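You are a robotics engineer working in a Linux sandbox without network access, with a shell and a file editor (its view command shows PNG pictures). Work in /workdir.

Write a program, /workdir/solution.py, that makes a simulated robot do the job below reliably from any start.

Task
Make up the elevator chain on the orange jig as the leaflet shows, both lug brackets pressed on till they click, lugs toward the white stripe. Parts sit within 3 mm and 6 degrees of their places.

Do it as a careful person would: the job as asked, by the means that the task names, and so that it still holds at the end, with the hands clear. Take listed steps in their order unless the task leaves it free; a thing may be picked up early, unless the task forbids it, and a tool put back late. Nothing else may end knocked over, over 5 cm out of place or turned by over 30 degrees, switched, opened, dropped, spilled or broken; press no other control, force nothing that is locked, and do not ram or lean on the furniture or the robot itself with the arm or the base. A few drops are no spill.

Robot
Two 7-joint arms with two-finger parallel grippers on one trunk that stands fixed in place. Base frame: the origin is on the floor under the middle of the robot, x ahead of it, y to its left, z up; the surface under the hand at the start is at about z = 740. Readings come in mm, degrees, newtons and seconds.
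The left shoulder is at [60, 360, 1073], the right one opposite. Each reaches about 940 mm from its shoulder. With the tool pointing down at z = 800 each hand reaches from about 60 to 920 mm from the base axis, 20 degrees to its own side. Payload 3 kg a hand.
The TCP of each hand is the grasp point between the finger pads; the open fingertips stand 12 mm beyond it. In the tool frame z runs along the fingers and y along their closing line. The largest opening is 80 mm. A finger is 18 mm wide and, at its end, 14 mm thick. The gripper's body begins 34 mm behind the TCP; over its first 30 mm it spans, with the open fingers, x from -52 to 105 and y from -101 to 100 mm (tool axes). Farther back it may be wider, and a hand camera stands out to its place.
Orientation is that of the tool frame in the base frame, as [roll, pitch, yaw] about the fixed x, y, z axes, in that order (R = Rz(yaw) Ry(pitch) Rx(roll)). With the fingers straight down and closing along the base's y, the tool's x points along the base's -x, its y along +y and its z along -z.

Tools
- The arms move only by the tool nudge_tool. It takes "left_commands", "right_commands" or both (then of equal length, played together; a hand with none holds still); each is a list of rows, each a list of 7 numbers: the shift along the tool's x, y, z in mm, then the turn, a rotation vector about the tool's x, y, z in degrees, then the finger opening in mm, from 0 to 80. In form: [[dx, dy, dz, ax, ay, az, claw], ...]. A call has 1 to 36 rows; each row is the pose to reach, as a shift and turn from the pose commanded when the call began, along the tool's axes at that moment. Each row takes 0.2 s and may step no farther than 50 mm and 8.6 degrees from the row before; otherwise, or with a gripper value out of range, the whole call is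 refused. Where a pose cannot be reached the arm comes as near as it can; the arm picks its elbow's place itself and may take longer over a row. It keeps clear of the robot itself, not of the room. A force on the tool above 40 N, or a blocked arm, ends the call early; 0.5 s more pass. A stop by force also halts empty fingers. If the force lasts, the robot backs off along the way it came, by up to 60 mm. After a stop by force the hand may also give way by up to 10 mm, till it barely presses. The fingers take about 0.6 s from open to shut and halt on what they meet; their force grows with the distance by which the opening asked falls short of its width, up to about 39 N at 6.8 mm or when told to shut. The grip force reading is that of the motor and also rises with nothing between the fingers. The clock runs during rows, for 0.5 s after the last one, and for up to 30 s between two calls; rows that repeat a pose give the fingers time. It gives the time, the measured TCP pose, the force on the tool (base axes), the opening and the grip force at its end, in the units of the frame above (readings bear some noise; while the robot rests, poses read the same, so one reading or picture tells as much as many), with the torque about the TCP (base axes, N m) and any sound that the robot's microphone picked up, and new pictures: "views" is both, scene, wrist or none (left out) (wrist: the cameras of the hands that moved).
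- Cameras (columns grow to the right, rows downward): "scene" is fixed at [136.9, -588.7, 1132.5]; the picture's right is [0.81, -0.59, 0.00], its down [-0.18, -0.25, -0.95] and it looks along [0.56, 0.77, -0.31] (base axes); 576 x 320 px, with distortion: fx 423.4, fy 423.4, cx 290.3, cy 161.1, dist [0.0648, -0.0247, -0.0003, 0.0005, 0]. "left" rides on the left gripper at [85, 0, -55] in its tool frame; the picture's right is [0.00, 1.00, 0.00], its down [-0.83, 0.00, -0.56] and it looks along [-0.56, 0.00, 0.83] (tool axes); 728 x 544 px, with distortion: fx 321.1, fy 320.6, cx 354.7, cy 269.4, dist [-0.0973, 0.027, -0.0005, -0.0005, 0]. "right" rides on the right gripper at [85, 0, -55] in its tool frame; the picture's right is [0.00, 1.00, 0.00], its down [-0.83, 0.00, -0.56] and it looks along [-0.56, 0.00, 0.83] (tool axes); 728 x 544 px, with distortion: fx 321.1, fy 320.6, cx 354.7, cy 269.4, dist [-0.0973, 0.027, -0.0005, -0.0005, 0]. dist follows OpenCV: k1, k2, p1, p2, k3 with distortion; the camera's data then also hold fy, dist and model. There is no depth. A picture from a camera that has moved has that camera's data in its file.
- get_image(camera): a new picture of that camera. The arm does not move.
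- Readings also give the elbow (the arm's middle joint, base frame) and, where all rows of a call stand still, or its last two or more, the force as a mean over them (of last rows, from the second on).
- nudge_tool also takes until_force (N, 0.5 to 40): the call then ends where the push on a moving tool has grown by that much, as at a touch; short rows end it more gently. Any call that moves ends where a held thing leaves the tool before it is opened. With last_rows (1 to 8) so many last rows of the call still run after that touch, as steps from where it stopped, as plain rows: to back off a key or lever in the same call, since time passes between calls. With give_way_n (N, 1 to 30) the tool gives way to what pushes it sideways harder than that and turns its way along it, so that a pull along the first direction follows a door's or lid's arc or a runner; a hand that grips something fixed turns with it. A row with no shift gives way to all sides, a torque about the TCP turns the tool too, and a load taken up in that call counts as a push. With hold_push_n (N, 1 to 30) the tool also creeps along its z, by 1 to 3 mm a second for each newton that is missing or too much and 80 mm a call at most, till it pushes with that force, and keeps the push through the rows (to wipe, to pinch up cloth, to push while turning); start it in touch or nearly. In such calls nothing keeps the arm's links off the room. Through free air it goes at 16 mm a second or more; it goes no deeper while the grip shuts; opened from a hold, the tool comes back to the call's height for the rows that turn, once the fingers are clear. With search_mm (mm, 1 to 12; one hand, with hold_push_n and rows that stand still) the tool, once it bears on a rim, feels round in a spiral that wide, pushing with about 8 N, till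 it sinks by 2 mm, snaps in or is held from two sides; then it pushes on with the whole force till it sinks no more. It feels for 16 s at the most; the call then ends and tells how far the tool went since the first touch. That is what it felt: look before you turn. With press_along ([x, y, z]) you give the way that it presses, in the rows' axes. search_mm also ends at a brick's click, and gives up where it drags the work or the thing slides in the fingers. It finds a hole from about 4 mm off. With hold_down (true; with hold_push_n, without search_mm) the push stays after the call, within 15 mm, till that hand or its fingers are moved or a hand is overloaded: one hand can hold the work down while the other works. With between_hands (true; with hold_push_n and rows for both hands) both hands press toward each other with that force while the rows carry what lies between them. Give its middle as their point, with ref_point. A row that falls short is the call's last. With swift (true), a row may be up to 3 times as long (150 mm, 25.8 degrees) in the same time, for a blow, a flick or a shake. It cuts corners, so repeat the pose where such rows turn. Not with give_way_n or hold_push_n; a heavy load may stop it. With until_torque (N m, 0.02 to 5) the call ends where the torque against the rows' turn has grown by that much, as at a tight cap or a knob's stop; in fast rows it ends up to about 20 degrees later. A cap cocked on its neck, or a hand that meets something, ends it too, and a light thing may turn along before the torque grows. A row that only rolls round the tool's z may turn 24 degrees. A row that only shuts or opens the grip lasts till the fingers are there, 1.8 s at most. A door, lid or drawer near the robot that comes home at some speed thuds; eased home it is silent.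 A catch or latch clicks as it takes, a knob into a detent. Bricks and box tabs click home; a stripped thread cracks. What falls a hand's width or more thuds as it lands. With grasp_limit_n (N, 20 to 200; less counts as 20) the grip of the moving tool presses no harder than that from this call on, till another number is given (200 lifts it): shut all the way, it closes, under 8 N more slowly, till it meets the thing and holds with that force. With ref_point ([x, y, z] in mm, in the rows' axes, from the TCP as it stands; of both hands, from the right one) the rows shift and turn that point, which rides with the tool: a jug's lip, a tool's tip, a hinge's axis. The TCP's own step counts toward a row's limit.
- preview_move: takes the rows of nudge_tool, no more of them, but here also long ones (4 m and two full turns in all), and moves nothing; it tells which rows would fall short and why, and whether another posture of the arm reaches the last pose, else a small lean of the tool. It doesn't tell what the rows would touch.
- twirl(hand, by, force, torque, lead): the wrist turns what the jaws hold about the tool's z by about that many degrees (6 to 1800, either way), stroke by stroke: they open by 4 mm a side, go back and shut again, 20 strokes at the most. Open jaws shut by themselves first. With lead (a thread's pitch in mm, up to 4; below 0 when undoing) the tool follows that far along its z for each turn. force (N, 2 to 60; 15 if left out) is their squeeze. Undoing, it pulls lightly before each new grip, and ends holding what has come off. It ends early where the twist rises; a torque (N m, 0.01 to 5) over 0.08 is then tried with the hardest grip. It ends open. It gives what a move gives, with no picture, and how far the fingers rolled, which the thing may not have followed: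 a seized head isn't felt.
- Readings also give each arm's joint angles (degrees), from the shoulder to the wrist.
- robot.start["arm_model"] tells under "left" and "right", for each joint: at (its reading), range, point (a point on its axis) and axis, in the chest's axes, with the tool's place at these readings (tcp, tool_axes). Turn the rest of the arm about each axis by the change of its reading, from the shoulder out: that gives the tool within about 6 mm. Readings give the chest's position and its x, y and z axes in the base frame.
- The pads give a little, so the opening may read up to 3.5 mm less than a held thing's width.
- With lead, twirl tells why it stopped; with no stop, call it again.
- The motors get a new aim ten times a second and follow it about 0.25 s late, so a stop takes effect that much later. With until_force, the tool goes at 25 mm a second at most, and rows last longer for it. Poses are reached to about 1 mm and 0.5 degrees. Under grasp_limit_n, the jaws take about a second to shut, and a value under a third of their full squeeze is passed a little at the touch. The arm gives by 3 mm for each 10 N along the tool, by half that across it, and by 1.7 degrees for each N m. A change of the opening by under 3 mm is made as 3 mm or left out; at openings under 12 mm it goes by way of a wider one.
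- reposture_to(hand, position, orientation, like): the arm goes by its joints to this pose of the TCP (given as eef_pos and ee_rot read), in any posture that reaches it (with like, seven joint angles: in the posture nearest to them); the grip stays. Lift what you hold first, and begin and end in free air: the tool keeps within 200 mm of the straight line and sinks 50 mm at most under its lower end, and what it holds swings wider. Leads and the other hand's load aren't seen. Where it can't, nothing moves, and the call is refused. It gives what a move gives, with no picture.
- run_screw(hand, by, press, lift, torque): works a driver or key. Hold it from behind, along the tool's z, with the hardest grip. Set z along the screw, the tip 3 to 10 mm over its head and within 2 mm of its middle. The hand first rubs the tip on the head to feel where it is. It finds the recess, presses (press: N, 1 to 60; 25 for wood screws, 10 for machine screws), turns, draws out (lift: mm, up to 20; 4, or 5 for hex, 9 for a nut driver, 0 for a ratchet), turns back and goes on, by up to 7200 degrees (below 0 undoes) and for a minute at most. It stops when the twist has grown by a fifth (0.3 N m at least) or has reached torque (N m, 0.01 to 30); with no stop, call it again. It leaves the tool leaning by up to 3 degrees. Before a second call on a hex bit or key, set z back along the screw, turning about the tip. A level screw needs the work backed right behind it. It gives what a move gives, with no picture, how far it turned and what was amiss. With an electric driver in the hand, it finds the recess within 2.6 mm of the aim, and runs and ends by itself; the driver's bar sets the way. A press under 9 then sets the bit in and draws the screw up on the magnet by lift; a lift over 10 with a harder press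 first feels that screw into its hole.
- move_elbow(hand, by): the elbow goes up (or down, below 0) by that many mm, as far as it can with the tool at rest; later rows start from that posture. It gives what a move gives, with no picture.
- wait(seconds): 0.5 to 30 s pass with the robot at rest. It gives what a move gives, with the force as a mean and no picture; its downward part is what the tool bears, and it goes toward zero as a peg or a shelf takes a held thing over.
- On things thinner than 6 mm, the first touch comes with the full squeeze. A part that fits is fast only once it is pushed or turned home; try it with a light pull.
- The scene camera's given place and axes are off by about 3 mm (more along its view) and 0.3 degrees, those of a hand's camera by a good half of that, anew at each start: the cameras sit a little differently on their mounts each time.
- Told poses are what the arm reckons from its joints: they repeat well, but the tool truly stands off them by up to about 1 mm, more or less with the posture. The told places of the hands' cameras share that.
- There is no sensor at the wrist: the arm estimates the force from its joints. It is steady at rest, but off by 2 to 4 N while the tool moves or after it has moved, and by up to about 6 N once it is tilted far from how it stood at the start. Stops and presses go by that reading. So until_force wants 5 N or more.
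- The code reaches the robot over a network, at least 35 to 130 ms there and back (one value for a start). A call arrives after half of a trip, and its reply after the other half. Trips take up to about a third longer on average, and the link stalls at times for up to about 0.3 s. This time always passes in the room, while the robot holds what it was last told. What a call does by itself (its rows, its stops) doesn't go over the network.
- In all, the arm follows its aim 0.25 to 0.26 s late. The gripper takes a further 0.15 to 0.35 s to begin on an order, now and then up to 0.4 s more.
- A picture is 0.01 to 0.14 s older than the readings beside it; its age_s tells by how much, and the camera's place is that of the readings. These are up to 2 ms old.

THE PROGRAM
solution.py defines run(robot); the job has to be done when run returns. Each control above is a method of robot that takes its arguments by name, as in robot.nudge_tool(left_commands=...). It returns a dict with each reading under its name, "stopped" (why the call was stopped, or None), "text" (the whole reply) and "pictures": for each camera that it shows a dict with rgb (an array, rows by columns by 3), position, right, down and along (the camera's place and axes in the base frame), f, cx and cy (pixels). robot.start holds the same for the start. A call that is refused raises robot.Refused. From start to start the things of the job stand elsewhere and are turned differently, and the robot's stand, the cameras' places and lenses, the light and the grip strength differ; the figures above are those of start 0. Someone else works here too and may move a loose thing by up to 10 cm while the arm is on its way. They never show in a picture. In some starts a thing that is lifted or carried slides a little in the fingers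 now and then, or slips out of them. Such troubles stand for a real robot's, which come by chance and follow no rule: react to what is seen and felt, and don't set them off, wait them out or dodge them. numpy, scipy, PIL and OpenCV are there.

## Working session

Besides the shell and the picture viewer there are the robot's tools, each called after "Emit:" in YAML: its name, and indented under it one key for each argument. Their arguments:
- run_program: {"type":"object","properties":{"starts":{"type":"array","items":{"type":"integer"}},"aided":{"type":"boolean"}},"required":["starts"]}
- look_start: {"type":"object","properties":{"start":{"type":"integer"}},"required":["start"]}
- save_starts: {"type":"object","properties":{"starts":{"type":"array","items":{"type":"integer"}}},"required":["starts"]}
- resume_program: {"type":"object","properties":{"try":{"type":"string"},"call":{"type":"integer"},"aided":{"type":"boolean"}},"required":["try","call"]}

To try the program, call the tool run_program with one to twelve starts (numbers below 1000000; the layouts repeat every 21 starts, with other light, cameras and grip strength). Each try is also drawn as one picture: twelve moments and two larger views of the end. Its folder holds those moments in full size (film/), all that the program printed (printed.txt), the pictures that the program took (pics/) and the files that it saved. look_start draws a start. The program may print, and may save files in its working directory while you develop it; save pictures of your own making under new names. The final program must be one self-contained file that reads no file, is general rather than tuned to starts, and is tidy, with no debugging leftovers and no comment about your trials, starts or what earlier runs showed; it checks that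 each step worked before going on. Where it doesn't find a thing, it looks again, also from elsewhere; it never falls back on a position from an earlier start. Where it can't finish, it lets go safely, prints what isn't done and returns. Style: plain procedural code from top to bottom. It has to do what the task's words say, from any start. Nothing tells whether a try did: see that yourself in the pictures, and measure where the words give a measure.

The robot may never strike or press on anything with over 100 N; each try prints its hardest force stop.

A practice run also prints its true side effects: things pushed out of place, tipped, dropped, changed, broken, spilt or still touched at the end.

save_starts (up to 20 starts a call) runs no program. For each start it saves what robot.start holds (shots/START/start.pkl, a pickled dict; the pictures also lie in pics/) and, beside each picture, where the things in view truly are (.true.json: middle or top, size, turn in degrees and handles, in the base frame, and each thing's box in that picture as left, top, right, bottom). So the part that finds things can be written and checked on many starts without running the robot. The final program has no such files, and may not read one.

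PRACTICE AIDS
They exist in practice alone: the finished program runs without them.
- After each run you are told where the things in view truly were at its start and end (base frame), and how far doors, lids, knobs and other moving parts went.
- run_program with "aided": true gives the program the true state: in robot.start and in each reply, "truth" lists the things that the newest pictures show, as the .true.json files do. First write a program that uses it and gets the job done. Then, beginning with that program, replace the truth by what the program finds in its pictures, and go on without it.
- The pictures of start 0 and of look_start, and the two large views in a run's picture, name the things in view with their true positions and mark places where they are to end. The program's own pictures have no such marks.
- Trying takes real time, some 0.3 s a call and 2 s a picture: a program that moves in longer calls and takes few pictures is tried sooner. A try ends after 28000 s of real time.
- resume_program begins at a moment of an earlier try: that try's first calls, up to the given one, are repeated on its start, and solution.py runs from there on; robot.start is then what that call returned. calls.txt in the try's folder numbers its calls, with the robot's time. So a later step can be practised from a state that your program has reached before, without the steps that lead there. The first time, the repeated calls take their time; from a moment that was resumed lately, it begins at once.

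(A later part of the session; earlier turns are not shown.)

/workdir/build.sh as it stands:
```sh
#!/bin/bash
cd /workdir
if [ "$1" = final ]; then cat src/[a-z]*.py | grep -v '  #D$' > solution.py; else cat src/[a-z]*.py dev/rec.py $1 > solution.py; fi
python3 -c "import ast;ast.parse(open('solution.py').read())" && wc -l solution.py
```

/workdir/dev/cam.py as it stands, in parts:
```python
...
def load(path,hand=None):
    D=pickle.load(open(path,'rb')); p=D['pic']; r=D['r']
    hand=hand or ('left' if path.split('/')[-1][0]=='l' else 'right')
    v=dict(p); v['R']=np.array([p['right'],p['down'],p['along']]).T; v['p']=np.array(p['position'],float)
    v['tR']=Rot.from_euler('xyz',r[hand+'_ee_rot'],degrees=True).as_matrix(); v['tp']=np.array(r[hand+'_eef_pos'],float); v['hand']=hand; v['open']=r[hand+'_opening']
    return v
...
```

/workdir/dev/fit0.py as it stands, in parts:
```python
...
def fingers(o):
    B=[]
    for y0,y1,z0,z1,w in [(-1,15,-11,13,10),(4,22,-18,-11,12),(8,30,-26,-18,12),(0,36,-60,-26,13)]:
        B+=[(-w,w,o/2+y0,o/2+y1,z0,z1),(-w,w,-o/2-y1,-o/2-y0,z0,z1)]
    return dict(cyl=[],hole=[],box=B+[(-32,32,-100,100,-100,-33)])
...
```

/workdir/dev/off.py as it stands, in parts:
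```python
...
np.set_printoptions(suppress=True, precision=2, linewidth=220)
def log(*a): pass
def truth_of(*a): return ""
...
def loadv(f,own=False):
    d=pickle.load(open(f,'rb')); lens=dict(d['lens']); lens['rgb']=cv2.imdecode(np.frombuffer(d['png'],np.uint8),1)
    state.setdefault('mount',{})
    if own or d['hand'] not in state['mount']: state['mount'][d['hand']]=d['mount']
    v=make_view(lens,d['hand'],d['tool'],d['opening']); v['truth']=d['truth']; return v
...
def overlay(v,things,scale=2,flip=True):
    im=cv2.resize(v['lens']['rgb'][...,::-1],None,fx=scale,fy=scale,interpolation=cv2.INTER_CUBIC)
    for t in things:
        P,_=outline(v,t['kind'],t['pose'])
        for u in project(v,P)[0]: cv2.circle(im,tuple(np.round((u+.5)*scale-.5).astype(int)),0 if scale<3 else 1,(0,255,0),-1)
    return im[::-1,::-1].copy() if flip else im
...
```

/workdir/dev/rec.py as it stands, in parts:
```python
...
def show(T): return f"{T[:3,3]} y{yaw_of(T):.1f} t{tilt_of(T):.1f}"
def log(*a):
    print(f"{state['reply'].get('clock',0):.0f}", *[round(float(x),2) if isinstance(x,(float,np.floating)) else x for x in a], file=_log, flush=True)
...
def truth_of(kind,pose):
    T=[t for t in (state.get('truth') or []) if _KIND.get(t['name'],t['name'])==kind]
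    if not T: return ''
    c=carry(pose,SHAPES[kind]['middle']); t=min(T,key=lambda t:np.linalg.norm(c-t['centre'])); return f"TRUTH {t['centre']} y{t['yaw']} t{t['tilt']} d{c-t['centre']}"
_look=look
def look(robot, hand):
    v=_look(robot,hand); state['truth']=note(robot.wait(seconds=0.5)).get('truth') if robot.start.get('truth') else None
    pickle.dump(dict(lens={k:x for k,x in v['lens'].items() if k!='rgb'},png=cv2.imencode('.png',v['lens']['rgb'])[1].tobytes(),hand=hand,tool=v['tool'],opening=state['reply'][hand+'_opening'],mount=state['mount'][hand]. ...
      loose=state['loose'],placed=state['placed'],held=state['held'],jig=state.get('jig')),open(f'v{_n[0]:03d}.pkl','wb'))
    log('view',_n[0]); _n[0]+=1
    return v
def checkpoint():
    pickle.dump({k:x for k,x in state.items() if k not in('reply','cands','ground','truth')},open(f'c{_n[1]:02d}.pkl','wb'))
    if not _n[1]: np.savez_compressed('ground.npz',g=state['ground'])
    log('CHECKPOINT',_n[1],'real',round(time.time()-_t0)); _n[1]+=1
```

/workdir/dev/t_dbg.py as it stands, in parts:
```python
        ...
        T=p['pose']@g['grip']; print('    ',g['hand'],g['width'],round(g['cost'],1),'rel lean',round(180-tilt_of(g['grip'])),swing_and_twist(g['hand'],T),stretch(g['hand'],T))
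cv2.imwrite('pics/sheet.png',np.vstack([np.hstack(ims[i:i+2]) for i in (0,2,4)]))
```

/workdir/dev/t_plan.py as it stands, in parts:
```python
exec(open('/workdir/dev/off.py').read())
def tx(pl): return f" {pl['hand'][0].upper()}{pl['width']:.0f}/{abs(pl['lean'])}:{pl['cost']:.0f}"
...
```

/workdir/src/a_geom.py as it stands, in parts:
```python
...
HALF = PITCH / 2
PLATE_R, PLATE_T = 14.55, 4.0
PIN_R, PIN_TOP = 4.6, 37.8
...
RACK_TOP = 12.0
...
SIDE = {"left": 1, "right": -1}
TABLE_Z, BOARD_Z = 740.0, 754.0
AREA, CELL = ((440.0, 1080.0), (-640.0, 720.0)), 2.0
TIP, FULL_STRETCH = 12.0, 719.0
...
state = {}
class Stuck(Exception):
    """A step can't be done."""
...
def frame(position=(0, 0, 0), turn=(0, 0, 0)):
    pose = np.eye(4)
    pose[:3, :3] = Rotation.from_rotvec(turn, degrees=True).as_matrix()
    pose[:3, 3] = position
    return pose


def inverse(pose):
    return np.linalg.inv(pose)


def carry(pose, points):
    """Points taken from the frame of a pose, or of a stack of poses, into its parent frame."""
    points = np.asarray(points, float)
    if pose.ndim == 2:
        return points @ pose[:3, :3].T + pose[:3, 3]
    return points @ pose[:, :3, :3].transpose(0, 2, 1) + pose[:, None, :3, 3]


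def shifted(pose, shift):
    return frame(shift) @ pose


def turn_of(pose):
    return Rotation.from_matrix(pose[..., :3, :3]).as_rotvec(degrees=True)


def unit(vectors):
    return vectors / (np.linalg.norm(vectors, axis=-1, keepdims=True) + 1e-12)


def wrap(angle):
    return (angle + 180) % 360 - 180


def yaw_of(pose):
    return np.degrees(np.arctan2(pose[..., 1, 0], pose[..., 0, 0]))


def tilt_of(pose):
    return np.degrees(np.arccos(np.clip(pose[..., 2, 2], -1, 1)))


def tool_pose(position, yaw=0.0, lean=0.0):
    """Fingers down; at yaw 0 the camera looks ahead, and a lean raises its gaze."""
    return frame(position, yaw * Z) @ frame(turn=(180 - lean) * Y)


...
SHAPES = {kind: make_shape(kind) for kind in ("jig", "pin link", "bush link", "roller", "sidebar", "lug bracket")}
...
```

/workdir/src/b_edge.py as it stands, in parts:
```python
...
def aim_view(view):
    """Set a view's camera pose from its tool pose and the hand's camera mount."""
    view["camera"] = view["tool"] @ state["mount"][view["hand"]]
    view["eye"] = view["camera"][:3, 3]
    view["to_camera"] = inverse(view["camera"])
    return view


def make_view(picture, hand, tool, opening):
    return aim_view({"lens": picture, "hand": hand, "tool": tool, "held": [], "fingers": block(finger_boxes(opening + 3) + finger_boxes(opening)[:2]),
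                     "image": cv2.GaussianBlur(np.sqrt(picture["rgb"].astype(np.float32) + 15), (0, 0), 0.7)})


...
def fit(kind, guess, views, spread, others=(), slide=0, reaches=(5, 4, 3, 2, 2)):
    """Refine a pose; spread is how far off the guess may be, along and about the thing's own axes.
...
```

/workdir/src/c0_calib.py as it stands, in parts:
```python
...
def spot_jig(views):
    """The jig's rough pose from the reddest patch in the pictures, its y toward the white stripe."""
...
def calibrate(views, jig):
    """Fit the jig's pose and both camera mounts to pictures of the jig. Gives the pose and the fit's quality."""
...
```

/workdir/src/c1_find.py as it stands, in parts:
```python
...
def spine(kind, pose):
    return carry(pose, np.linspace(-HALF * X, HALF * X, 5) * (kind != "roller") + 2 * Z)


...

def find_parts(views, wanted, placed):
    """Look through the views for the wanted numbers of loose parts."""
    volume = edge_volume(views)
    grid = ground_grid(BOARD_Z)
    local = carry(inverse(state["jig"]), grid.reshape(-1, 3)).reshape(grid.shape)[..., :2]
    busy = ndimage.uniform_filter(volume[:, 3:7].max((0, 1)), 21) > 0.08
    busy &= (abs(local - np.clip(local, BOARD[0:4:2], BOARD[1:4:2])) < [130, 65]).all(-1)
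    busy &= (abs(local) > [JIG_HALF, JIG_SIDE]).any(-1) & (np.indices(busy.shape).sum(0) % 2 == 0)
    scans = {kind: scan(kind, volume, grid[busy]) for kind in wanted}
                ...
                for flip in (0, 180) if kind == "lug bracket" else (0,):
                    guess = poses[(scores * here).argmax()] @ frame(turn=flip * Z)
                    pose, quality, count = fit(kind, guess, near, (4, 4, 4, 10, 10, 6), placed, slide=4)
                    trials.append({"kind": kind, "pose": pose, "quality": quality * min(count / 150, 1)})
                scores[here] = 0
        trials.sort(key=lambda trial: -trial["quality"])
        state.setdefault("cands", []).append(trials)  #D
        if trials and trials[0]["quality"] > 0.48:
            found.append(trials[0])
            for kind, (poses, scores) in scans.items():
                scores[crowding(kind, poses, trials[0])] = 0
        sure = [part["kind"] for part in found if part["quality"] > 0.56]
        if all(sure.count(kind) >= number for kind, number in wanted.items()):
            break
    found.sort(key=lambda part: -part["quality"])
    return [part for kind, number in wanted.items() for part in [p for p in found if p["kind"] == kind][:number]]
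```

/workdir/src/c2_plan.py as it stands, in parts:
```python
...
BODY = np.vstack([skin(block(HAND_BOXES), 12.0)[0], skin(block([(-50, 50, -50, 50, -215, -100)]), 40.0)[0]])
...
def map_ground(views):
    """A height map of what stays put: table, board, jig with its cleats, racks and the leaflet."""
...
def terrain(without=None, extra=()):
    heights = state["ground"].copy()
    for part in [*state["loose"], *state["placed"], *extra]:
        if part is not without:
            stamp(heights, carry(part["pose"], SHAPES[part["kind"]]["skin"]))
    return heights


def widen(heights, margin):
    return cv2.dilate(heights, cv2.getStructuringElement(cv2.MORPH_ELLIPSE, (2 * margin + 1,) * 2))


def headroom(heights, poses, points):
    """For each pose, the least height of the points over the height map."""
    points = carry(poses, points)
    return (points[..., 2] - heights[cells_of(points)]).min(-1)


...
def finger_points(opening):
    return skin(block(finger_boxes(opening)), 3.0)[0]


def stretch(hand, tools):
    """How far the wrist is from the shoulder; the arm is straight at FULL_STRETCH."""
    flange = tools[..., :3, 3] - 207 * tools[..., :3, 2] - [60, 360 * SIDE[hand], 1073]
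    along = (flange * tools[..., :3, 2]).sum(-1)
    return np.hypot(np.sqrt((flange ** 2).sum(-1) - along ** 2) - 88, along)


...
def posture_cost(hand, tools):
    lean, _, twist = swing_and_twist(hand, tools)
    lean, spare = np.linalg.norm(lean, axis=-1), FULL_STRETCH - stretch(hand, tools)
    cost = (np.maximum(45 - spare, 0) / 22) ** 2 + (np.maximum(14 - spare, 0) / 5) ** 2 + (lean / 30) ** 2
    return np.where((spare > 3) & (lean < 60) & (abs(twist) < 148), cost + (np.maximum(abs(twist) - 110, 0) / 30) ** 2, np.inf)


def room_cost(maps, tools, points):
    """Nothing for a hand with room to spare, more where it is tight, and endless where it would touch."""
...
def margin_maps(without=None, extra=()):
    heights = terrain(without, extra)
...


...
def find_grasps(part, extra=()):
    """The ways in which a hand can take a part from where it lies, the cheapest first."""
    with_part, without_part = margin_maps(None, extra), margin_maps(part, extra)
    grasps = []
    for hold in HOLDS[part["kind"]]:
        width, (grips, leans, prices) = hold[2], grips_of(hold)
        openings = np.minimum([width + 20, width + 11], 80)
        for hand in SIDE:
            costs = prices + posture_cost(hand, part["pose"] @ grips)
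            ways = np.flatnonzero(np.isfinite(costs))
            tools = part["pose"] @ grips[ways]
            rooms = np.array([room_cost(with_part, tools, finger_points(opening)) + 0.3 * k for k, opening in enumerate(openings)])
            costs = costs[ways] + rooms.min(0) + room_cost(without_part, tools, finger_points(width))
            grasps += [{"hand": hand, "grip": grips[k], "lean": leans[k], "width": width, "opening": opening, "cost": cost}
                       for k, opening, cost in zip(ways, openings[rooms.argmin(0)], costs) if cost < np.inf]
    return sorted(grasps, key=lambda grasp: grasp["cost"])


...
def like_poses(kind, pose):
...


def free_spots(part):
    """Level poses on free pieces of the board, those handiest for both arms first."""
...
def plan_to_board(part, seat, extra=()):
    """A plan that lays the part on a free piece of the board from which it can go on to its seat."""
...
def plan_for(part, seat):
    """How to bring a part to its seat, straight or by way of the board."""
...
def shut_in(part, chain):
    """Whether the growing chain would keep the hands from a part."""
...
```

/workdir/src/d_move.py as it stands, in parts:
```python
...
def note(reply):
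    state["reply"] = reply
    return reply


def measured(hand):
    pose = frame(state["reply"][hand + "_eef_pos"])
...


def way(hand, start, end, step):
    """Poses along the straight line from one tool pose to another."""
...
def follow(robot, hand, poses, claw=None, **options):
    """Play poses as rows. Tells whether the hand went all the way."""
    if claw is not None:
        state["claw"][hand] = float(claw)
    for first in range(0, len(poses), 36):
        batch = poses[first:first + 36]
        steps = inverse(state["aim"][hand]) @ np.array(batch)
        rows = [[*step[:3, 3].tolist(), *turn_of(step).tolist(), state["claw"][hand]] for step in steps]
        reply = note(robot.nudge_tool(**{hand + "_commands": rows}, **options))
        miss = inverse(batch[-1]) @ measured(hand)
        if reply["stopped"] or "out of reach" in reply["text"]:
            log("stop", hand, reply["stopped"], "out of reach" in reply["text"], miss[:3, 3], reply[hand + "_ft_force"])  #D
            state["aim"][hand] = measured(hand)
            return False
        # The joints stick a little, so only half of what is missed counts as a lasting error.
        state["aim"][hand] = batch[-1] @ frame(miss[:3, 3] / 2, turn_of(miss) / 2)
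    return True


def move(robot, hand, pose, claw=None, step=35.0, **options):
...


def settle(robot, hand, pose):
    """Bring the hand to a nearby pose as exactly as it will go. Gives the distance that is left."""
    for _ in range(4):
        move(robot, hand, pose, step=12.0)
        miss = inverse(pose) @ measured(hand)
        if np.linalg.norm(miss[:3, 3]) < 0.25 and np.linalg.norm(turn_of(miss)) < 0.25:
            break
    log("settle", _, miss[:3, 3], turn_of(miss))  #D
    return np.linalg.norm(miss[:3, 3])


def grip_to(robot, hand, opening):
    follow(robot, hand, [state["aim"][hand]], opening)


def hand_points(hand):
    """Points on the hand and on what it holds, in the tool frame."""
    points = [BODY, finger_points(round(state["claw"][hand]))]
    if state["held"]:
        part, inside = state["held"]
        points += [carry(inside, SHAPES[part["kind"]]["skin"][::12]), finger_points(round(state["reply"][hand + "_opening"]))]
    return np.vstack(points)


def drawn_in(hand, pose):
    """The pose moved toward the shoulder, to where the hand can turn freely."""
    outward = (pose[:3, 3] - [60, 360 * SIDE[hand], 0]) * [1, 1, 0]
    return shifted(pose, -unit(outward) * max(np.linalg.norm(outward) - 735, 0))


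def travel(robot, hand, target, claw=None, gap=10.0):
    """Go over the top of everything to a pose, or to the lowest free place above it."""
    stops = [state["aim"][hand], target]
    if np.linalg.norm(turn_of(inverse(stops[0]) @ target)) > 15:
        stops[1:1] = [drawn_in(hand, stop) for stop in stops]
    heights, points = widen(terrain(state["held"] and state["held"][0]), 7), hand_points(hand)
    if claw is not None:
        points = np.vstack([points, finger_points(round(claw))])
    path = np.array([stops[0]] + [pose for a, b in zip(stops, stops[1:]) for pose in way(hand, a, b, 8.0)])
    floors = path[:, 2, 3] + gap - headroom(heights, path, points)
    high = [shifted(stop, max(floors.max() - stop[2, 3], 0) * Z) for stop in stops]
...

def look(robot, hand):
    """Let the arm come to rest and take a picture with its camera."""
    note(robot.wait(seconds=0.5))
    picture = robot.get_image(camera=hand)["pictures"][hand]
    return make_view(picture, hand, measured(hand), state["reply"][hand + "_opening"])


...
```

```bash
cd /workdir; grep -v -e ' view ' -e survey runs/008_start19/log.txt | sed -n '/^925 push/,$p' | grep -v -e '^left_' -e '^right_' | cut -c1-200; ls runs/008_start19 | grep -v '^[vc][0-9]'; grep -n -i -e click -e sound runs/008_start19/calls.txt | head; tail -42 runs/008_start19/calls.txt | cut -c1-220
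```

```text
925 push 30 {} [784.3 -25.  816.9] clock: 925.0
925 left 1.65
932 in hand [-0.17 -0.31 -0.71] [-0.61  0.22  0.04] 0.6 320
932 bearer pin link [-0.55  0.66  0.02] 0.15 0.19 57
932 span 63.5
937 settle 3 [-0.59 -0.04 -0.31] [ 0.02 -0.15 -0.  ]
938 stop right stopped in row 4 (right hand): the force on the tool changed by as much as was asked; the commanded pose now lies on the row's line, as far along as the tool got False [-1.64 -0.06 -9.9
938 lowered lug bracket 8.61 3.0 [ 0.04 -0.07  8.61] [0.0, -1.0, 0.6] stretch 697.06
941 push 30 {} [784.5 -24.3 824.3] clock: 941.0
941 left 8.21
949 in hand [0.26 0.07 0.33] [ 0.33 -0.04  0.18] 0.66 322
949 bearer pin link [-0.38  0.33  0.05] 0.4 0.23 76
949 span 63.5
953 settle 3 [0.26 0.19 0.46] [-0.11 -0.01  0.25]
954 stop right stopped in row 3 (right hand): the force on the tool changed by as much as was asked; the commanded pose now lies on the row's line, as far along as the tool got False [-1.67  0.14 -9.5
954 lowered lug bracket 8.21 3.0 [-0.1   0.02  8.21] [0.4, -1.4, 0.7] stretch 698.06
957 push 30 {} [785.  -23.  823.4] clock: 957.3
957 left 7.71
calls.txt
film
film.png
ground.npz
log.txt
pics
printed.txt
solution.py
686 912.1 s wait
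687 913.7 s nudge_tool
688 914.8 s wait
689 914.8 s get_image
690 915.9 s wait
691 917.4 s nudge_tool
692 918.2 s nudge_tool
693 918.9 s nudge_tool
694 919.7 s nudge_tool
695 920.4 s nudge_tool
696 922.0 s nudge_tool
697 925.0 s nudge_tool
698 926.5 s nudge_tool
699 927.5 s wait
700 927.6 s get_image
701 928.6 s wait
702 930.2 s nudge_tool
703 931.2 s wait
704 931.3 s get_image
705 932.4 s wait
706 933.7 s nudge_tool
707 934.4 s nudge_tool
708 935.2 s nudge_tool
709 936.0 s nudge_tool
710 936.7 s nudge_tool
711 938.0 s nudge_tool
712 941.0 s nudge_tool
713 942.7 s nudge_tool
714 943.7 s wait
715 943.8 s get_image
716 944.8 s wait
717 946.5 s nudge_tool
718 947.5 s wait
719 947.6 s get_image
720 948.7 s wait
721 950.0 s nudge_tool
722 950.8 s nudge_tool
723 951.6 s nudge_tool
724 952.4 s nudge_tool
725 953.1 s nudge_tool
726 954.3 s nudge_tool
727 957.3 s nudge_tool
```

```bash
cd /workdir; cat > dev/sheet.py <<'E'
import sys; exec(open('/workdir/dev/off.py').read())
r=sys.argv[1]; ims=[]; ov='o' in sys.argv[2:]
for i in [a for a in sys.argv[2:] if a!='o']:
    f=f'runs/{r}/v{int(i):03d}.pkl'; v=loadv(f,True); d=pickle.load(open(f,'rb'))
    things=[]
    if ov:
        things=[p for p in d['loose']+d['placed']]
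        if d['held']: things=[p for p in things if p is not d['held'][0]]+[dict(kind=d['held'][0]['kind'],pose=d['tool']@d['held'][1])]
    im=overlay(v,things,1); cv2.putText(im,f"{i} {d['hand']} {d['clock']:.0f}s",(5,40),0,.7,(0,0,255),2); ims.append(im)
while len(ims)%2: ims.append(0*ims[0])
cv2.imwrite('pics/sheet.png',np.vstack([np.hstack(ims[i:i+2]) for i in range(0,len(ims),2)]))
E
grep ' view ' runs/008_start19/log.txt | tail -10 | tr '\n' ' '; N=$(grep -c ' view ' runs/008_start19/log.txt); python3 dev/sheet.py 008_start19 $((N-9)) $((N-5)) $((N-4)) $((N-3))
```

```text
868 view 96 884 view 97 896 view 98 899 view 99 912 view 100 916 view 101 929 view 102 932 view 103 945 view 104 949 view 105 
```

View /workdir/pics/sheet.png

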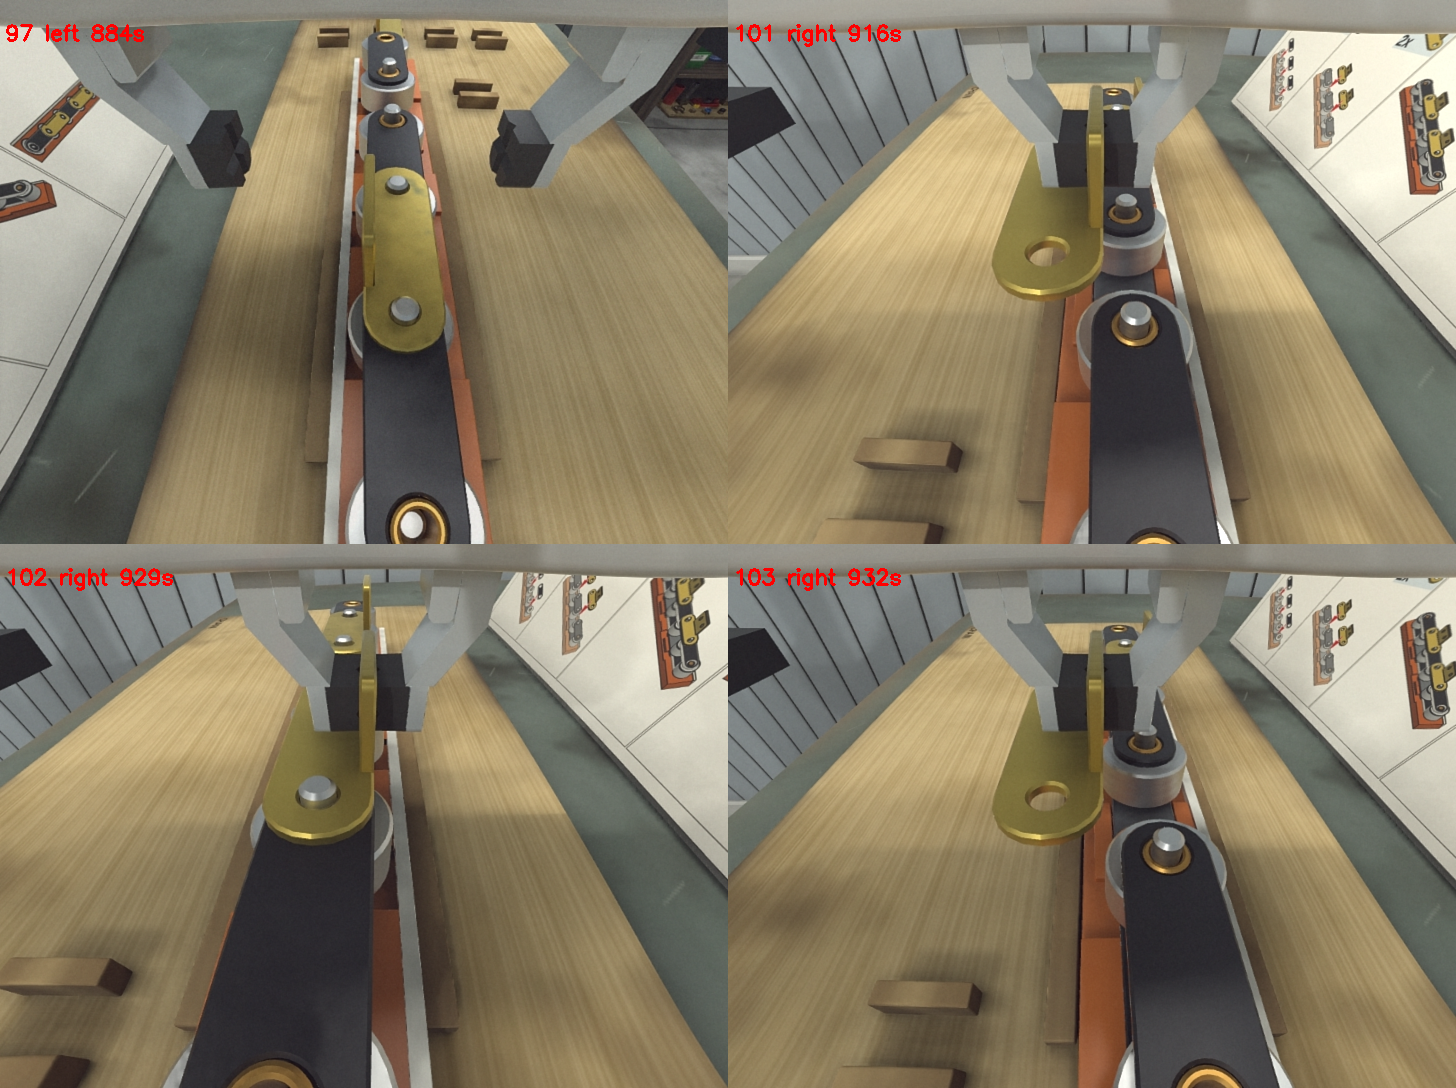

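```bash
cd /workdir; python3 - <<'E'
s=open('src/d_move.py').read()
s=s.replace('''    state["reply"] = reply
    return reply
''','''    state["reply"] = reply
    state["clicks"] += reply["text"].count("click")
    odd_text(reply)  #D
    return reply
''')
a=s.index('def settle(')
s=s[:a]+'''def settle(robot, hand, pose):
    """Bring the hand to a nearby pose, once more if it missed."""
    for _ in range(2):
        move(robot, hand, pose, step=12.0)
        miss = inverse(pose) @ measured(hand)
        if np.linalg.norm(miss[:3, 3]) < 0.5 and np.linalg.norm(turn_of(miss)) < 0.4:
            break


def grip_to(robot, hand, opening):
    follow(robot, hand, [state["aim"][hand]], opening)


def hand_points(hand):
    """Points on the hand and on what it holds, in the tool frame."""
    points = [BODY, finger_points(round(state["reply"][hand + "_opening"]))]
    if state["held"]:
        part, inside = state["held"]
        points.append(carry(inside, SHAPES[part["kind"]]["skin"][::12]))
    return np.vstack(points)


def drawn_in(hand, pose, spare, radius=900.0):
    """The pose moved toward the shoulder till it is within a radius and the arm has some reach to spare."""
    outward = (pose[:3, 3] - [60, 360 * SIDE[hand], 0]) * [1, 1, 0]
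    pose = shifted(pose, -unit(outward) * max(np.linalg.norm(outward) - radius, 0))
    for _ in range(40):
        if stretch(hand, pose) > FULL_STRETCH - spare:
            pose = shifted(pose, -3 * unit(outward))
    return pose


def travel(robot, hand, target, claw=None, gap=10.0):
    """Go over the top of everything to a pose, or to the lowest free place above it."""
    stops = [state["aim"][hand], target]
    if np.linalg.norm(turn_of(inverse(stops[0]) @ target)) > 15:
        stops[1:1] = [drawn_in(hand, stop, 25, 760) for stop in stops]
    heights, points = widen(terrain(state["held"] and state["held"][0]), 7), hand_points(hand)
    if claw is not None:
        points = np.vstack([points, finger_points(round(claw))])
    path = np.array([stops[0]] + [pose for a, b in zip(stops, stops[1:]) for pose in way(hand, a, b, 8.0)])
    floors = path[:, 2, 3] + gap - headroom(heights, path, points)
    level = floors.max()
    if np.linalg.norm((target - stops[0])[:2, 3]) > 70:
        level = max(level, (path[:, 2, 3] - carry(path, points)[..., 2].min(1)).max() + BOARD_Z + PIN_TOP + 6)
    high = [shifted(stop, max(level - stop[2, 3], 0) * Z) for stop in stops]
    end = shifted(target, max(floors[-1] - target[2, 3], 0) * Z)
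    rise = way(hand, stops[0], high[0], 15.0)
    onward = [pose for a, b in zip(high, high[1:]) for pose in way(hand, a, b, 30.0)] + way(hand, high[-1], end, 20.0) + [end]
    if claw is not None and claw != state["claw"][hand]:
        return follow(robot, hand, rise) and follow(robot, hand, onward, claw)
    return follow(robot, hand, rise + onward)


def park(robot, hand):
    rest = tool_pose([480, 430 * SIDE[hand], 1000])
    if np.linalg.norm(state["aim"][hand][:3, 3] - rest[:3, 3]) > 20:
        travel(robot, hand, rest, 80, gap=25)


def take_turn(robot, hand):
    """Put the other hand out of this one's way."""
    park(robot, "left" if hand == "right" else "right")


def look(robot, hand, pose, claw=None):
    """Take a picture from a pose, or from the nearest one that is free and in reach."""
    if not travel(robot, hand, drawn_in(hand, pose, 8), claw):
        note(robot.wait(seconds=0.5))
    picture = robot.get_image(camera=hand)["pictures"][hand]
    return make_view(picture, hand, measured(hand), state["reply"][hand + "_opening"])


def begin(robot):
    ground = np.full([int(b - a) for a, b in AREA], BOARD_Z + 60, np.float32)
    state.update(aim={}, claw={}, mount={}, held=None, loose=[], placed=[], ground=ground, clicks=0, missed=[], reply=robot.start)
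    for hand in SIDE:
        picture = robot.start["pictures"][hand]
        camera = frame(picture["position"])
        camera[:3, :3] = Rotation.from_matrix(np.transpose([picture["right"], picture["down"], picture["along"]])).as_matrix()
        state["aim"][hand], state["claw"][hand] = measured(hand), 80.0
        state["mount"][hand] = inverse(measured(hand)) @ camera


'''
s=s.replace('''            log("stop", hand, reply["stopped"], ''','''            log("stop", hand, str(reply["stopped"]).replace("the force on the tool changed by as much as was asked; the commanded pose now lies on the row's line, as far along as the tool got", "touch"), ''')
open('src/d_move.py','w').write(s)

s=open('src/c1_find.py').read()
s=s.replace('def find_parts','''def levelled(kind, pose, views, others):
    """The pose of a part fitted anew as lying level, if it lies on the table, the board or a rack."""
    for level in (TABLE_Z, BOARD_Z, BOARD_Z + RACK_TOP):
        if tilt_of(pose) < 4.5 and abs(pose[2, 3] - level) < 1.6:
            return fit(kind, frame([*pose[:2, 3], level], yaw_of(pose) * Z), views, (2, 2, 1e-3, 1e-3, 1e-3, 2), others, reaches=(3, 2))[0]
    return pose


def find_parts''').replace('''            found.append(trials[0])
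''','''            found.append(dict(trials[0], pose=levelled(trials[0]["kind"], trials[0]["pose"], near, placed)))
''')
open('src/c1_find.py','w').write(s)

s=open('src/c2_plan.py').read()
s=s.replace('''            costs = costs[ways] + rooms.min(0) + room_cost(without_part, tools, finger_points(width))
''','''            costs = costs[ways] + rooms.min(0) + room_cost(without_part, tools, finger_points(width))
            for missed in state["missed"]:
                costs += 3 * (np.linalg.norm(tools[:, :3, 3] - missed[:3, 3], axis=1) < 10) * (abs(tools[:, :3, 1] @ missed[:3, 1]) > 0.93)
''')
open('src/c2_plan.py','w').write(s)
E
cat > src/e_job.py <<'E'
# ---------------------------------------------------------------- looking round
# The leaflet's steps: each kind of part, its places along the jig in half pitches,
# the height of its underside there, and the height of what it has to get over.

STEPS = {"pin link": ((-2, 2), 12.0, 16.0), "bush link": ((-4, 0, 4), 16.0, 51.0), "roller": ((-5, -3, -1, 1, 3, 5), 20.0, 51.0),
         "sidebar": ((-4, 0, 4), 39.0, 51.0), "lug bracket": ((-2, 2), 43.0, 51.0)}


def sweep(robot, number):
    """Pictures of the whole work place from above; each number gives other viewpoints."""
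    views = []
    for hand, ys in (("left", (480, 360, 240, 120, 0)), ("right", (-40, -160, -280, -400))):
        take_turn(robot, hand)
        for k, y in enumerate(ys):
            x = 720 + (-55, 55, 0)[(k + number) % (2 if number < 2 else 3)]
            views.append(look(robot, hand, tool_pose([x, y + 40 * (number % 3 == 1), 940], -90 * SIDE[hand], -15), 80))
    return views


def find_jig(robot):
    """Find the jig and set up the cameras on it. Gives the pictures of the work place."""
    views = []
    for number in range(3):
        views += sweep(robot, number)
        jig = spot_jig(views)
        if jig is None:
            continue
        near = []
        for hand in ("right", "left"):
            take_turn(robot, hand)
            side = SIDE[hand]
            for yaw, lean, shift in ((-90, 0, 0), (-45, -15, 35), (0, 20, 0), (90, 0, 0)):
                near.append(look(robot, hand, tool_pose(jig[:3, 3] + [-shift, side * (150 + shift), 90], side * yaw, lean), 80))
        state["jig"], quality = calibrate(views + near, jig)
        log("jig", show(state["jig"]), quality)  #D
        if quality > 0.6:
            return views
    raise Stuck("the jig was not found")


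def survey(robot, views=()):
    """Find all the parts that are not yet on the jig, looking from elsewhere while any is missing."""
    wanted = {kind: len(open_seats(kind)) for kind in STEPS}
    views = list(views)
    for number in range(3):
        if number or not views:
            views += sweep(robot, number)
        state["loose"] = find_parts(views[-18:], wanted, state["placed"])
        log("survey", [(p["kind"][:3], *p["pose"][:3, 3].round().astype(int).tolist(), round(tilt_of(p["pose"])), round(p["quality"], 2)) for p in state["loose"]])  #D
        if sum(part["quality"] > 0.52 for part in state["loose"]) == sum(wanted.values()):
            break
    return views


def look_twice(robot, hand, pose, claw=None):
    """Two pictures from either side of a pose, fewer if the hand loses its load on the way."""
    views = []
    for side in (-1, 1):
        if not load_lost(hand):
            views.append(look(robot, hand, pose @ frame(26 * side * Y), claw))
    return views


def measure(part, views):
    """Bring a part's pose up to date. Tells whether it is there."""
    others = [other for other in state["loose"] + state["placed"]
              if other is not part and np.linalg.norm(other["pose"][:3, 3] - part["pose"][:3, 3]) < 130]
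    pose, quality, count = fit(part["kind"], part["pose"], views, (3, 3, 3, 6, 6, 6), others, slide=12)
    log("measure", part["kind"], show(pose), "moved", pose[:3, 3] - part["pose"][:3, 3], round(quality, 2), count, truth_of(part["kind"], pose))  #D
    if quality < 0.4 or count < 50:
        return False
    if part["kind"] == "roller":
        pose = pose @ frame(turn=-turn_of(inverse(part["pose"]) @ pose)[2] * Z)
    part["pose"] = levelled(part["kind"], pose, views, others)
    return True


# ---------------------------------------------------------------- handling one part

def load_lost(hand):
    """Whether the fingers have shut on nothing since they took a part."""
    if state["held"] and state["reply"][hand + "_opening"] < 0.5 * state["width"]:
        log("LOST", state["held"][0]["kind"], measured(hand)[:3, 3], state["reply"][hand + "_opening"])  #D
        return True
    return False


def pick(robot, part, plan):
    """Take a part as planned. Tells whether the hand has it."""
    hand = plan["hand"]
    take_turn(robot, hand)
    planned = part["pose"]
    if not measure(part, look_twice(robot, hand, planned @ plan["grip"] @ frame(-50 * Z), 80)):
        return False
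    tool = part["pose"] @ plan["grip"]
    travel(robot, hand, tool, plan["opening"], gap=6)
    settle(robot, hand, shifted(tool, (state["aim"][hand][2, 3] - tool[2, 3]) * Z))
    move(robot, hand, tool, step=5.0, until_force=8)
    log("down", (inverse(tool) @ measured(hand))[:3, 3], "stretch", stretch(hand, tool))  #D
    if np.linalg.norm((measured(hand) - tool)[:3, 3]) < 2.5:
        grip_to(robot, hand, 0)
        state["width"] = state["reply"][hand + "_opening"]
        log("grip", state["width"], state["reply"][hand + "_finger_force"], state["reply"][hand + "_ft_force"])  #D
        if max(plan["width"] - 4.0, 2.0) < state["width"] < plan["width"] + 2.5:
            state["held"] = part, inverse(measured(hand)) @ part["pose"]
            return True
        grip_to(robot, hand, plan["opening"])
    state["missed"].append(tool)
    return False


def measure_in_hand(hand, views):
    """Bring the held part's pose in the hand up to date. Tells whether the pictures show it."""
    if load_lost(hand):
        return False
    part, inside = state["held"]
    own = [aim_view(dict(view, tool=np.eye(4))) for view in views]
    pose, quality, count = fit(part["kind"], inside, own, (2, 2, 2, 5, 5, 5), slide=10)
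    log("in hand", (inverse(inside) @ pose)[:3, 3], turn_of(inverse(inside) @ pose), round(quality, 2), count)  #D
    if quality < 0.35:
        return False
    state["held"] = part, pose
    for view in views:
        view["held"] = [{"kind": part["kind"], "pose": view["tool"] @ pose}]
    return True


def exact_seat(kind, seat, views):
    """The pose in which the part goes into its pocket or onto its pins or bushes, as the pictures show those."""
    jig = {"kind": "jig", "pose": state["jig"]}
    below = {"bush link": "pin link", "roller": "bush link", "sidebar": "bush link", "lug bracket": "pin link"}.get(kind)
    posts = [(part, x) for part in state["placed"] if part["kind"] == below for x in (-HALF, HALF)]
    posts += [(jig, x * HALF) for x in {"pin link": (-3, -1, 1, 3), "bush link": (-5, 5)}.get(kind, ())]
    seen, fitted = [], {}
    for hole in carry(seat, [[0, 0, 0]] if kind == "roller" else [-HALF * X, HALF * X]):
        part, x = min(posts, key=lambda post: np.linalg.norm((carry(post[0]["pose"], post[1] * X) - hole)[:2]))
        if id(part) not in fitted:
            others = [other for other in state["placed"] if other is not part]
            pose, quality, count = fit(part["kind"], part["pose"], views, (1, 1, 0.2, 0.1, 0.1, 1), others, slide=5, reaches=(3, 3, 2, 2))
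            log("bearer", part["kind"], pose[:3, 3] - part["pose"][:3, 3], round(wrap(yaw_of(pose) - yaw_of(part["pose"])), 2), round(quality, 2), count)  #D
            fitted[id(part)] = pose if quality > 0.35 else part["pose"]
        seen.append(carry(fitted[id(part)], x * X))
    along = seen[-1] - seen[0] if len(seen) > 1 else seat[:3, 0]
    return frame([*np.mean(seen, 0)[:2], seat[2, 3]], np.degrees(np.arctan2(along[1], along[0])) * Z)


def lower(robot, hand, tool, force=7):
    """Go straight down to a little below a pose, till something is touched. Gives the height left."""
    move(robot, hand, shifted(tool, -1.5 * Z), step=4.0, until_force=force)
    return measured(hand)[2, 3] - tool[2, 3]


def push(robot, hand, force, rows, **options):
    """Press straight down for a while."""
    down = (measured(hand)[:3, :3].T @ -Z).tolist()
    still = [[0, 0, 0, 0, 0, 0, state["claw"][hand]]] * rows
    note(robot.nudge_tool(**{hand + "_commands": still}, hold_push_n=force, press_along=down, **options))
    state["aim"][hand] = measured(hand)
    log("push", force, options, measured(hand)[:3, 3], state["reply"][hand + "_ft_force"], state["reply"].get(hand + "_mean force"))  #D


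def let_go(robot, hand):
    grip_to(robot, hand, min(state["width"] + 10, 80))
    state["held"] = None


def put_on_jig(robot, part, plan):
    """Bring the held part onto its seat and let go there. Tells whether it got there."""
    hand, kind, seat = plan["hand"], part["kind"], plan["goal"]
    over = state["jig"][2, 3] + STEPS[kind][2] - seat[2, 3]
    near_enough = 5.0 if kind == "lug bracket" else 2.0
    for _ in range(3):
        views = look_twice(robot, hand, shifted(seat, (over + 20) * Z) @ inverse(state["held"][1]))
        if not measure_in_hand(hand, views):
            return False
        goal = exact_seat(kind, seat, views)
        tool = goal @ inverse(state["held"][1])
        travel(robot, hand, shifted(tool, (over + 2.5) * Z), gap=4)
        settle(robot, hand, shifted(tool, (over + 2.5) * Z))
        left = lower(robot, hand, tool)
        log("lowered", kind, round(left, 2), measured(hand)[:3, 3] - tool[:3, 3], state["reply"][hand + "_ft_force"], "stretch", stretch(hand, tool))  #D
        if left > near_enough and not load_lost(hand):
            push(robot, hand, 8, 5, search_mm=3)
            left = lower(robot, hand, shifted(tool, (measured(hand) - tool)[:3, 3] * [1, 1, 0]))
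            log("left", left)  #D
        if load_lost(hand):
            return False
        if left < near_enough:
            if kind == "lug bracket":
                push(robot, hand, 30, 18)
                log("left", measured(hand)[2, 3] - tool[2, 3], "clicks", state["clicks"])  #D
            part["pose"] = goal
            let_go(robot, hand)
            return True
    return False


def put_on_board(robot, part, plan):
    """Lay the held part down on the board. Tells whether it got there."""
    hand = plan["hand"]
    if not measure_in_hand(hand, [look(robot, hand, shifted(plan["release"], 25 * Z) @ inverse(state["held"][1]))]):
        return False
    tool = plan["release"] @ inverse(state["held"][1])
    travel(robot, hand, tool, gap=6)
    left = lower(robot, hand, tool)
    log("board", left)  #D
    if load_lost(hand):
        return False
    part["pose"] = plan["goal"]
    let_go(robot, hand)
    return left < 4


def give_up_load(robot, hand):
    """Lay whatever the hand still holds on a free piece of the board."""
    if not load_lost(hand):
        part, inside = state["held"]
        tools = np.array([pose @ inverse(inside) for spot in free_spots(part) for pose in like_poses(part["kind"], spot)] or [state["aim"][hand]])
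        tool = tools[(np.minimum(posture_cost(hand, tools), 99) + np.minimum(room_cost(margin_maps(part), tools, hand_points(hand)[-50:]), 99)).argmin()]
        travel(robot, hand, tool)
        lower(robot, hand, tool)
    let_go(robot, hand)


def press_home(robot, part):
    """Press on a lug bracket's plate with shut fingers."""
    for x in (0, -11, 11):
        tools = np.array([part["pose"] @ tool_pose([x, -3, PLATE_T + 9 * abs(np.sin(np.radians(lean)))], turn, lean) @ frame(-TIP * Z)
                          for turn in (90, 270) for lean in range(-25, 26, 5)])
        hand = min(SIDE, key=lambda hand: posture_cost(hand, tools).min())
        tool = tools[posture_cost(hand, tools).argmin()]
        take_turn(robot, hand)
        travel(robot, hand, tool, 0)
        left = lower(robot, hand, tool)
        push(robot, hand, 30, 18)
        log("pressed", x, left, measured(hand)[2, 3] - tool[2, 3], "clicks", state["clicks"])  #D


def is_seated(robot, hand, part):
    """Look at a part that was just put on the jig."""
    seat = part["pose"]
    there = measure(part, [look(robot, hand, state["aim"][hand] @ frame(-40 * Z), 80)])
    off = abs(spine(part["kind"], part["pose"]) - spine(part["kind"], seat)).max()
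    log("seated?", there, off)  #D
    if there and off < 2.8 and tilt_of(part["pose"]) < 7:
        part["pose"] = seat
        return True
    return False


def carry_out(robot, part, plan):
    """Move a part as planned. Tells whether all went so that the parts' places are still known."""
    hand = plan["hand"]
    log("PLAN", part["kind"], show(part["pose"]), "->", plan["goal"][:3, 3], *[plan[k] for k in ("hand", "lean", "width", "opening", "cost", "seated")])  #D
    if not pick(robot, part, plan):
        return False
    if not (put_on_jig if plan["seated"] else put_on_board)(robot, part, plan):
        if state["held"]:
            give_up_load(robot, hand)
        return False
    if plan["seated"]:
        if not is_seated(robot, hand, part):
            return False
        state["loose"] = [other for other in state["loose"] if other is not part]
        state["placed"].append(part)
        if part["kind"] == "lug bracket":
            press_home(robot, part)
    checkpoint()  #D
    return True


# ---------------------------------------------------------------- the job

def open_seats(kind):
    places, height, _ = STEPS[kind]
    seats = [state["jig"] @ frame([place * HALF, 0, height]) for place in places]
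    return [seat for seat in seats if all(np.linalg.norm((part["pose"] - seat)[:3, 3]) > 10 for part in state["placed"] if part["kind"] == kind)]


def pairs_of(kind):
    """The loose parts of a kind, each with an open seat, in their order along the jig."""
    parts = [part for part in state["loose"] if part["kind"] == kind]
    return list(zip(sorted(parts, key=lambda part: part["pose"][:3, 3] @ state["jig"][:3, 0]), open_seats(kind)))


def fetch_early(robot):
    """Bring to the front of the board the parts that the chain would put out of reach."""
    chain = []
    for kind in STEPS:
        for part, seat in pairs_of(kind):
            if shut_in(part, chain):
                plan = plan_to_board(part, seat, chain)
                if plan["cost"] < np.inf and not carry_out(robot, part, plan):
                    return False
            chain.append({"kind": kind, "pose": seat})
    return True


def next_move(kind):
    for part, seat in pairs_of(kind):
        plan = plan_for(part, seat)
        if plan["cost"] < np.inf:
            return part, plan
        log("no plan", kind, show(part["pose"]))  #D
    return None


def assemble(robot):
    map_ground(survey(robot, find_jig(robot)))
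    checkpoint()  #D
    for _ in range(3):
        if fetch_early(robot):
            break
        survey(robot)
    for kind in STEPS:
        setbacks = 0
        while open_seats(kind):
            chosen = next_move(kind)
            if chosen and carry_out(robot, *chosen):
                continue
            setbacks += 1
            if setbacks > 2:
                raise Stuck(f"a {kind} could not be " + ("put in its place" if chosen else "found or reached"))
            survey(robot)


def run(robot):
    begin(robot)
    try:
        assemble(robot)
        print("The chain is made up.")
    except (Stuck, robot.Refused) as trouble:
        print("Not done:", trouble)
    for hand in SIDE:
        park(robot, hand)
E
python3 - <<'E'
s=open('/workdir/dev/rec.py').read()
s=s.replace('''def look(robot, hand):
    v=_look(robot,hand); state['truth']=note(robot.wait(seconds=0.5)).get('truth') if robot.start.get('truth') else None
''','''class _Spy:
    def __init__(s,r): s.r=r
    def __getattr__(s,k): return getattr(s.r,k)
    def get_image(s,**k):
        a=s.r.get_image(**k); state['truth']=a.get('truth'); return a
def odd_text(r):
    L=[l for l in r['text'].split('\\n') if l.strip() and not l.startswith(('left_','right_','clock','chest')) and 'as much as was asked' not in l]
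    if L: log('TEXT',' // '.join(L)[:400])
def look(robot, hand, *a):
    v=_look(_Spy(robot),hand,*a)
''').replace("cv2.imencode('.png',v['lens']['rgb'])","cv2.imencode('.png',v['lens']['rgb'],[cv2.IMWRITE_PNG_COMPRESSION,1])")
open('/workdir/dev/rec.py','w').write(s)
E
sed -i 's/^def log(\*a): pass/&\nstate.update(missed=[],held=None,placed=[])/' dev/off.py; ./build.sh; df -h /workdir | tail -1; du -sh runs/008_start19
```

```text
1288 solution.py
/dev/vda        252G  2.4G   79G   3% /
118M	runs/008_start19
```

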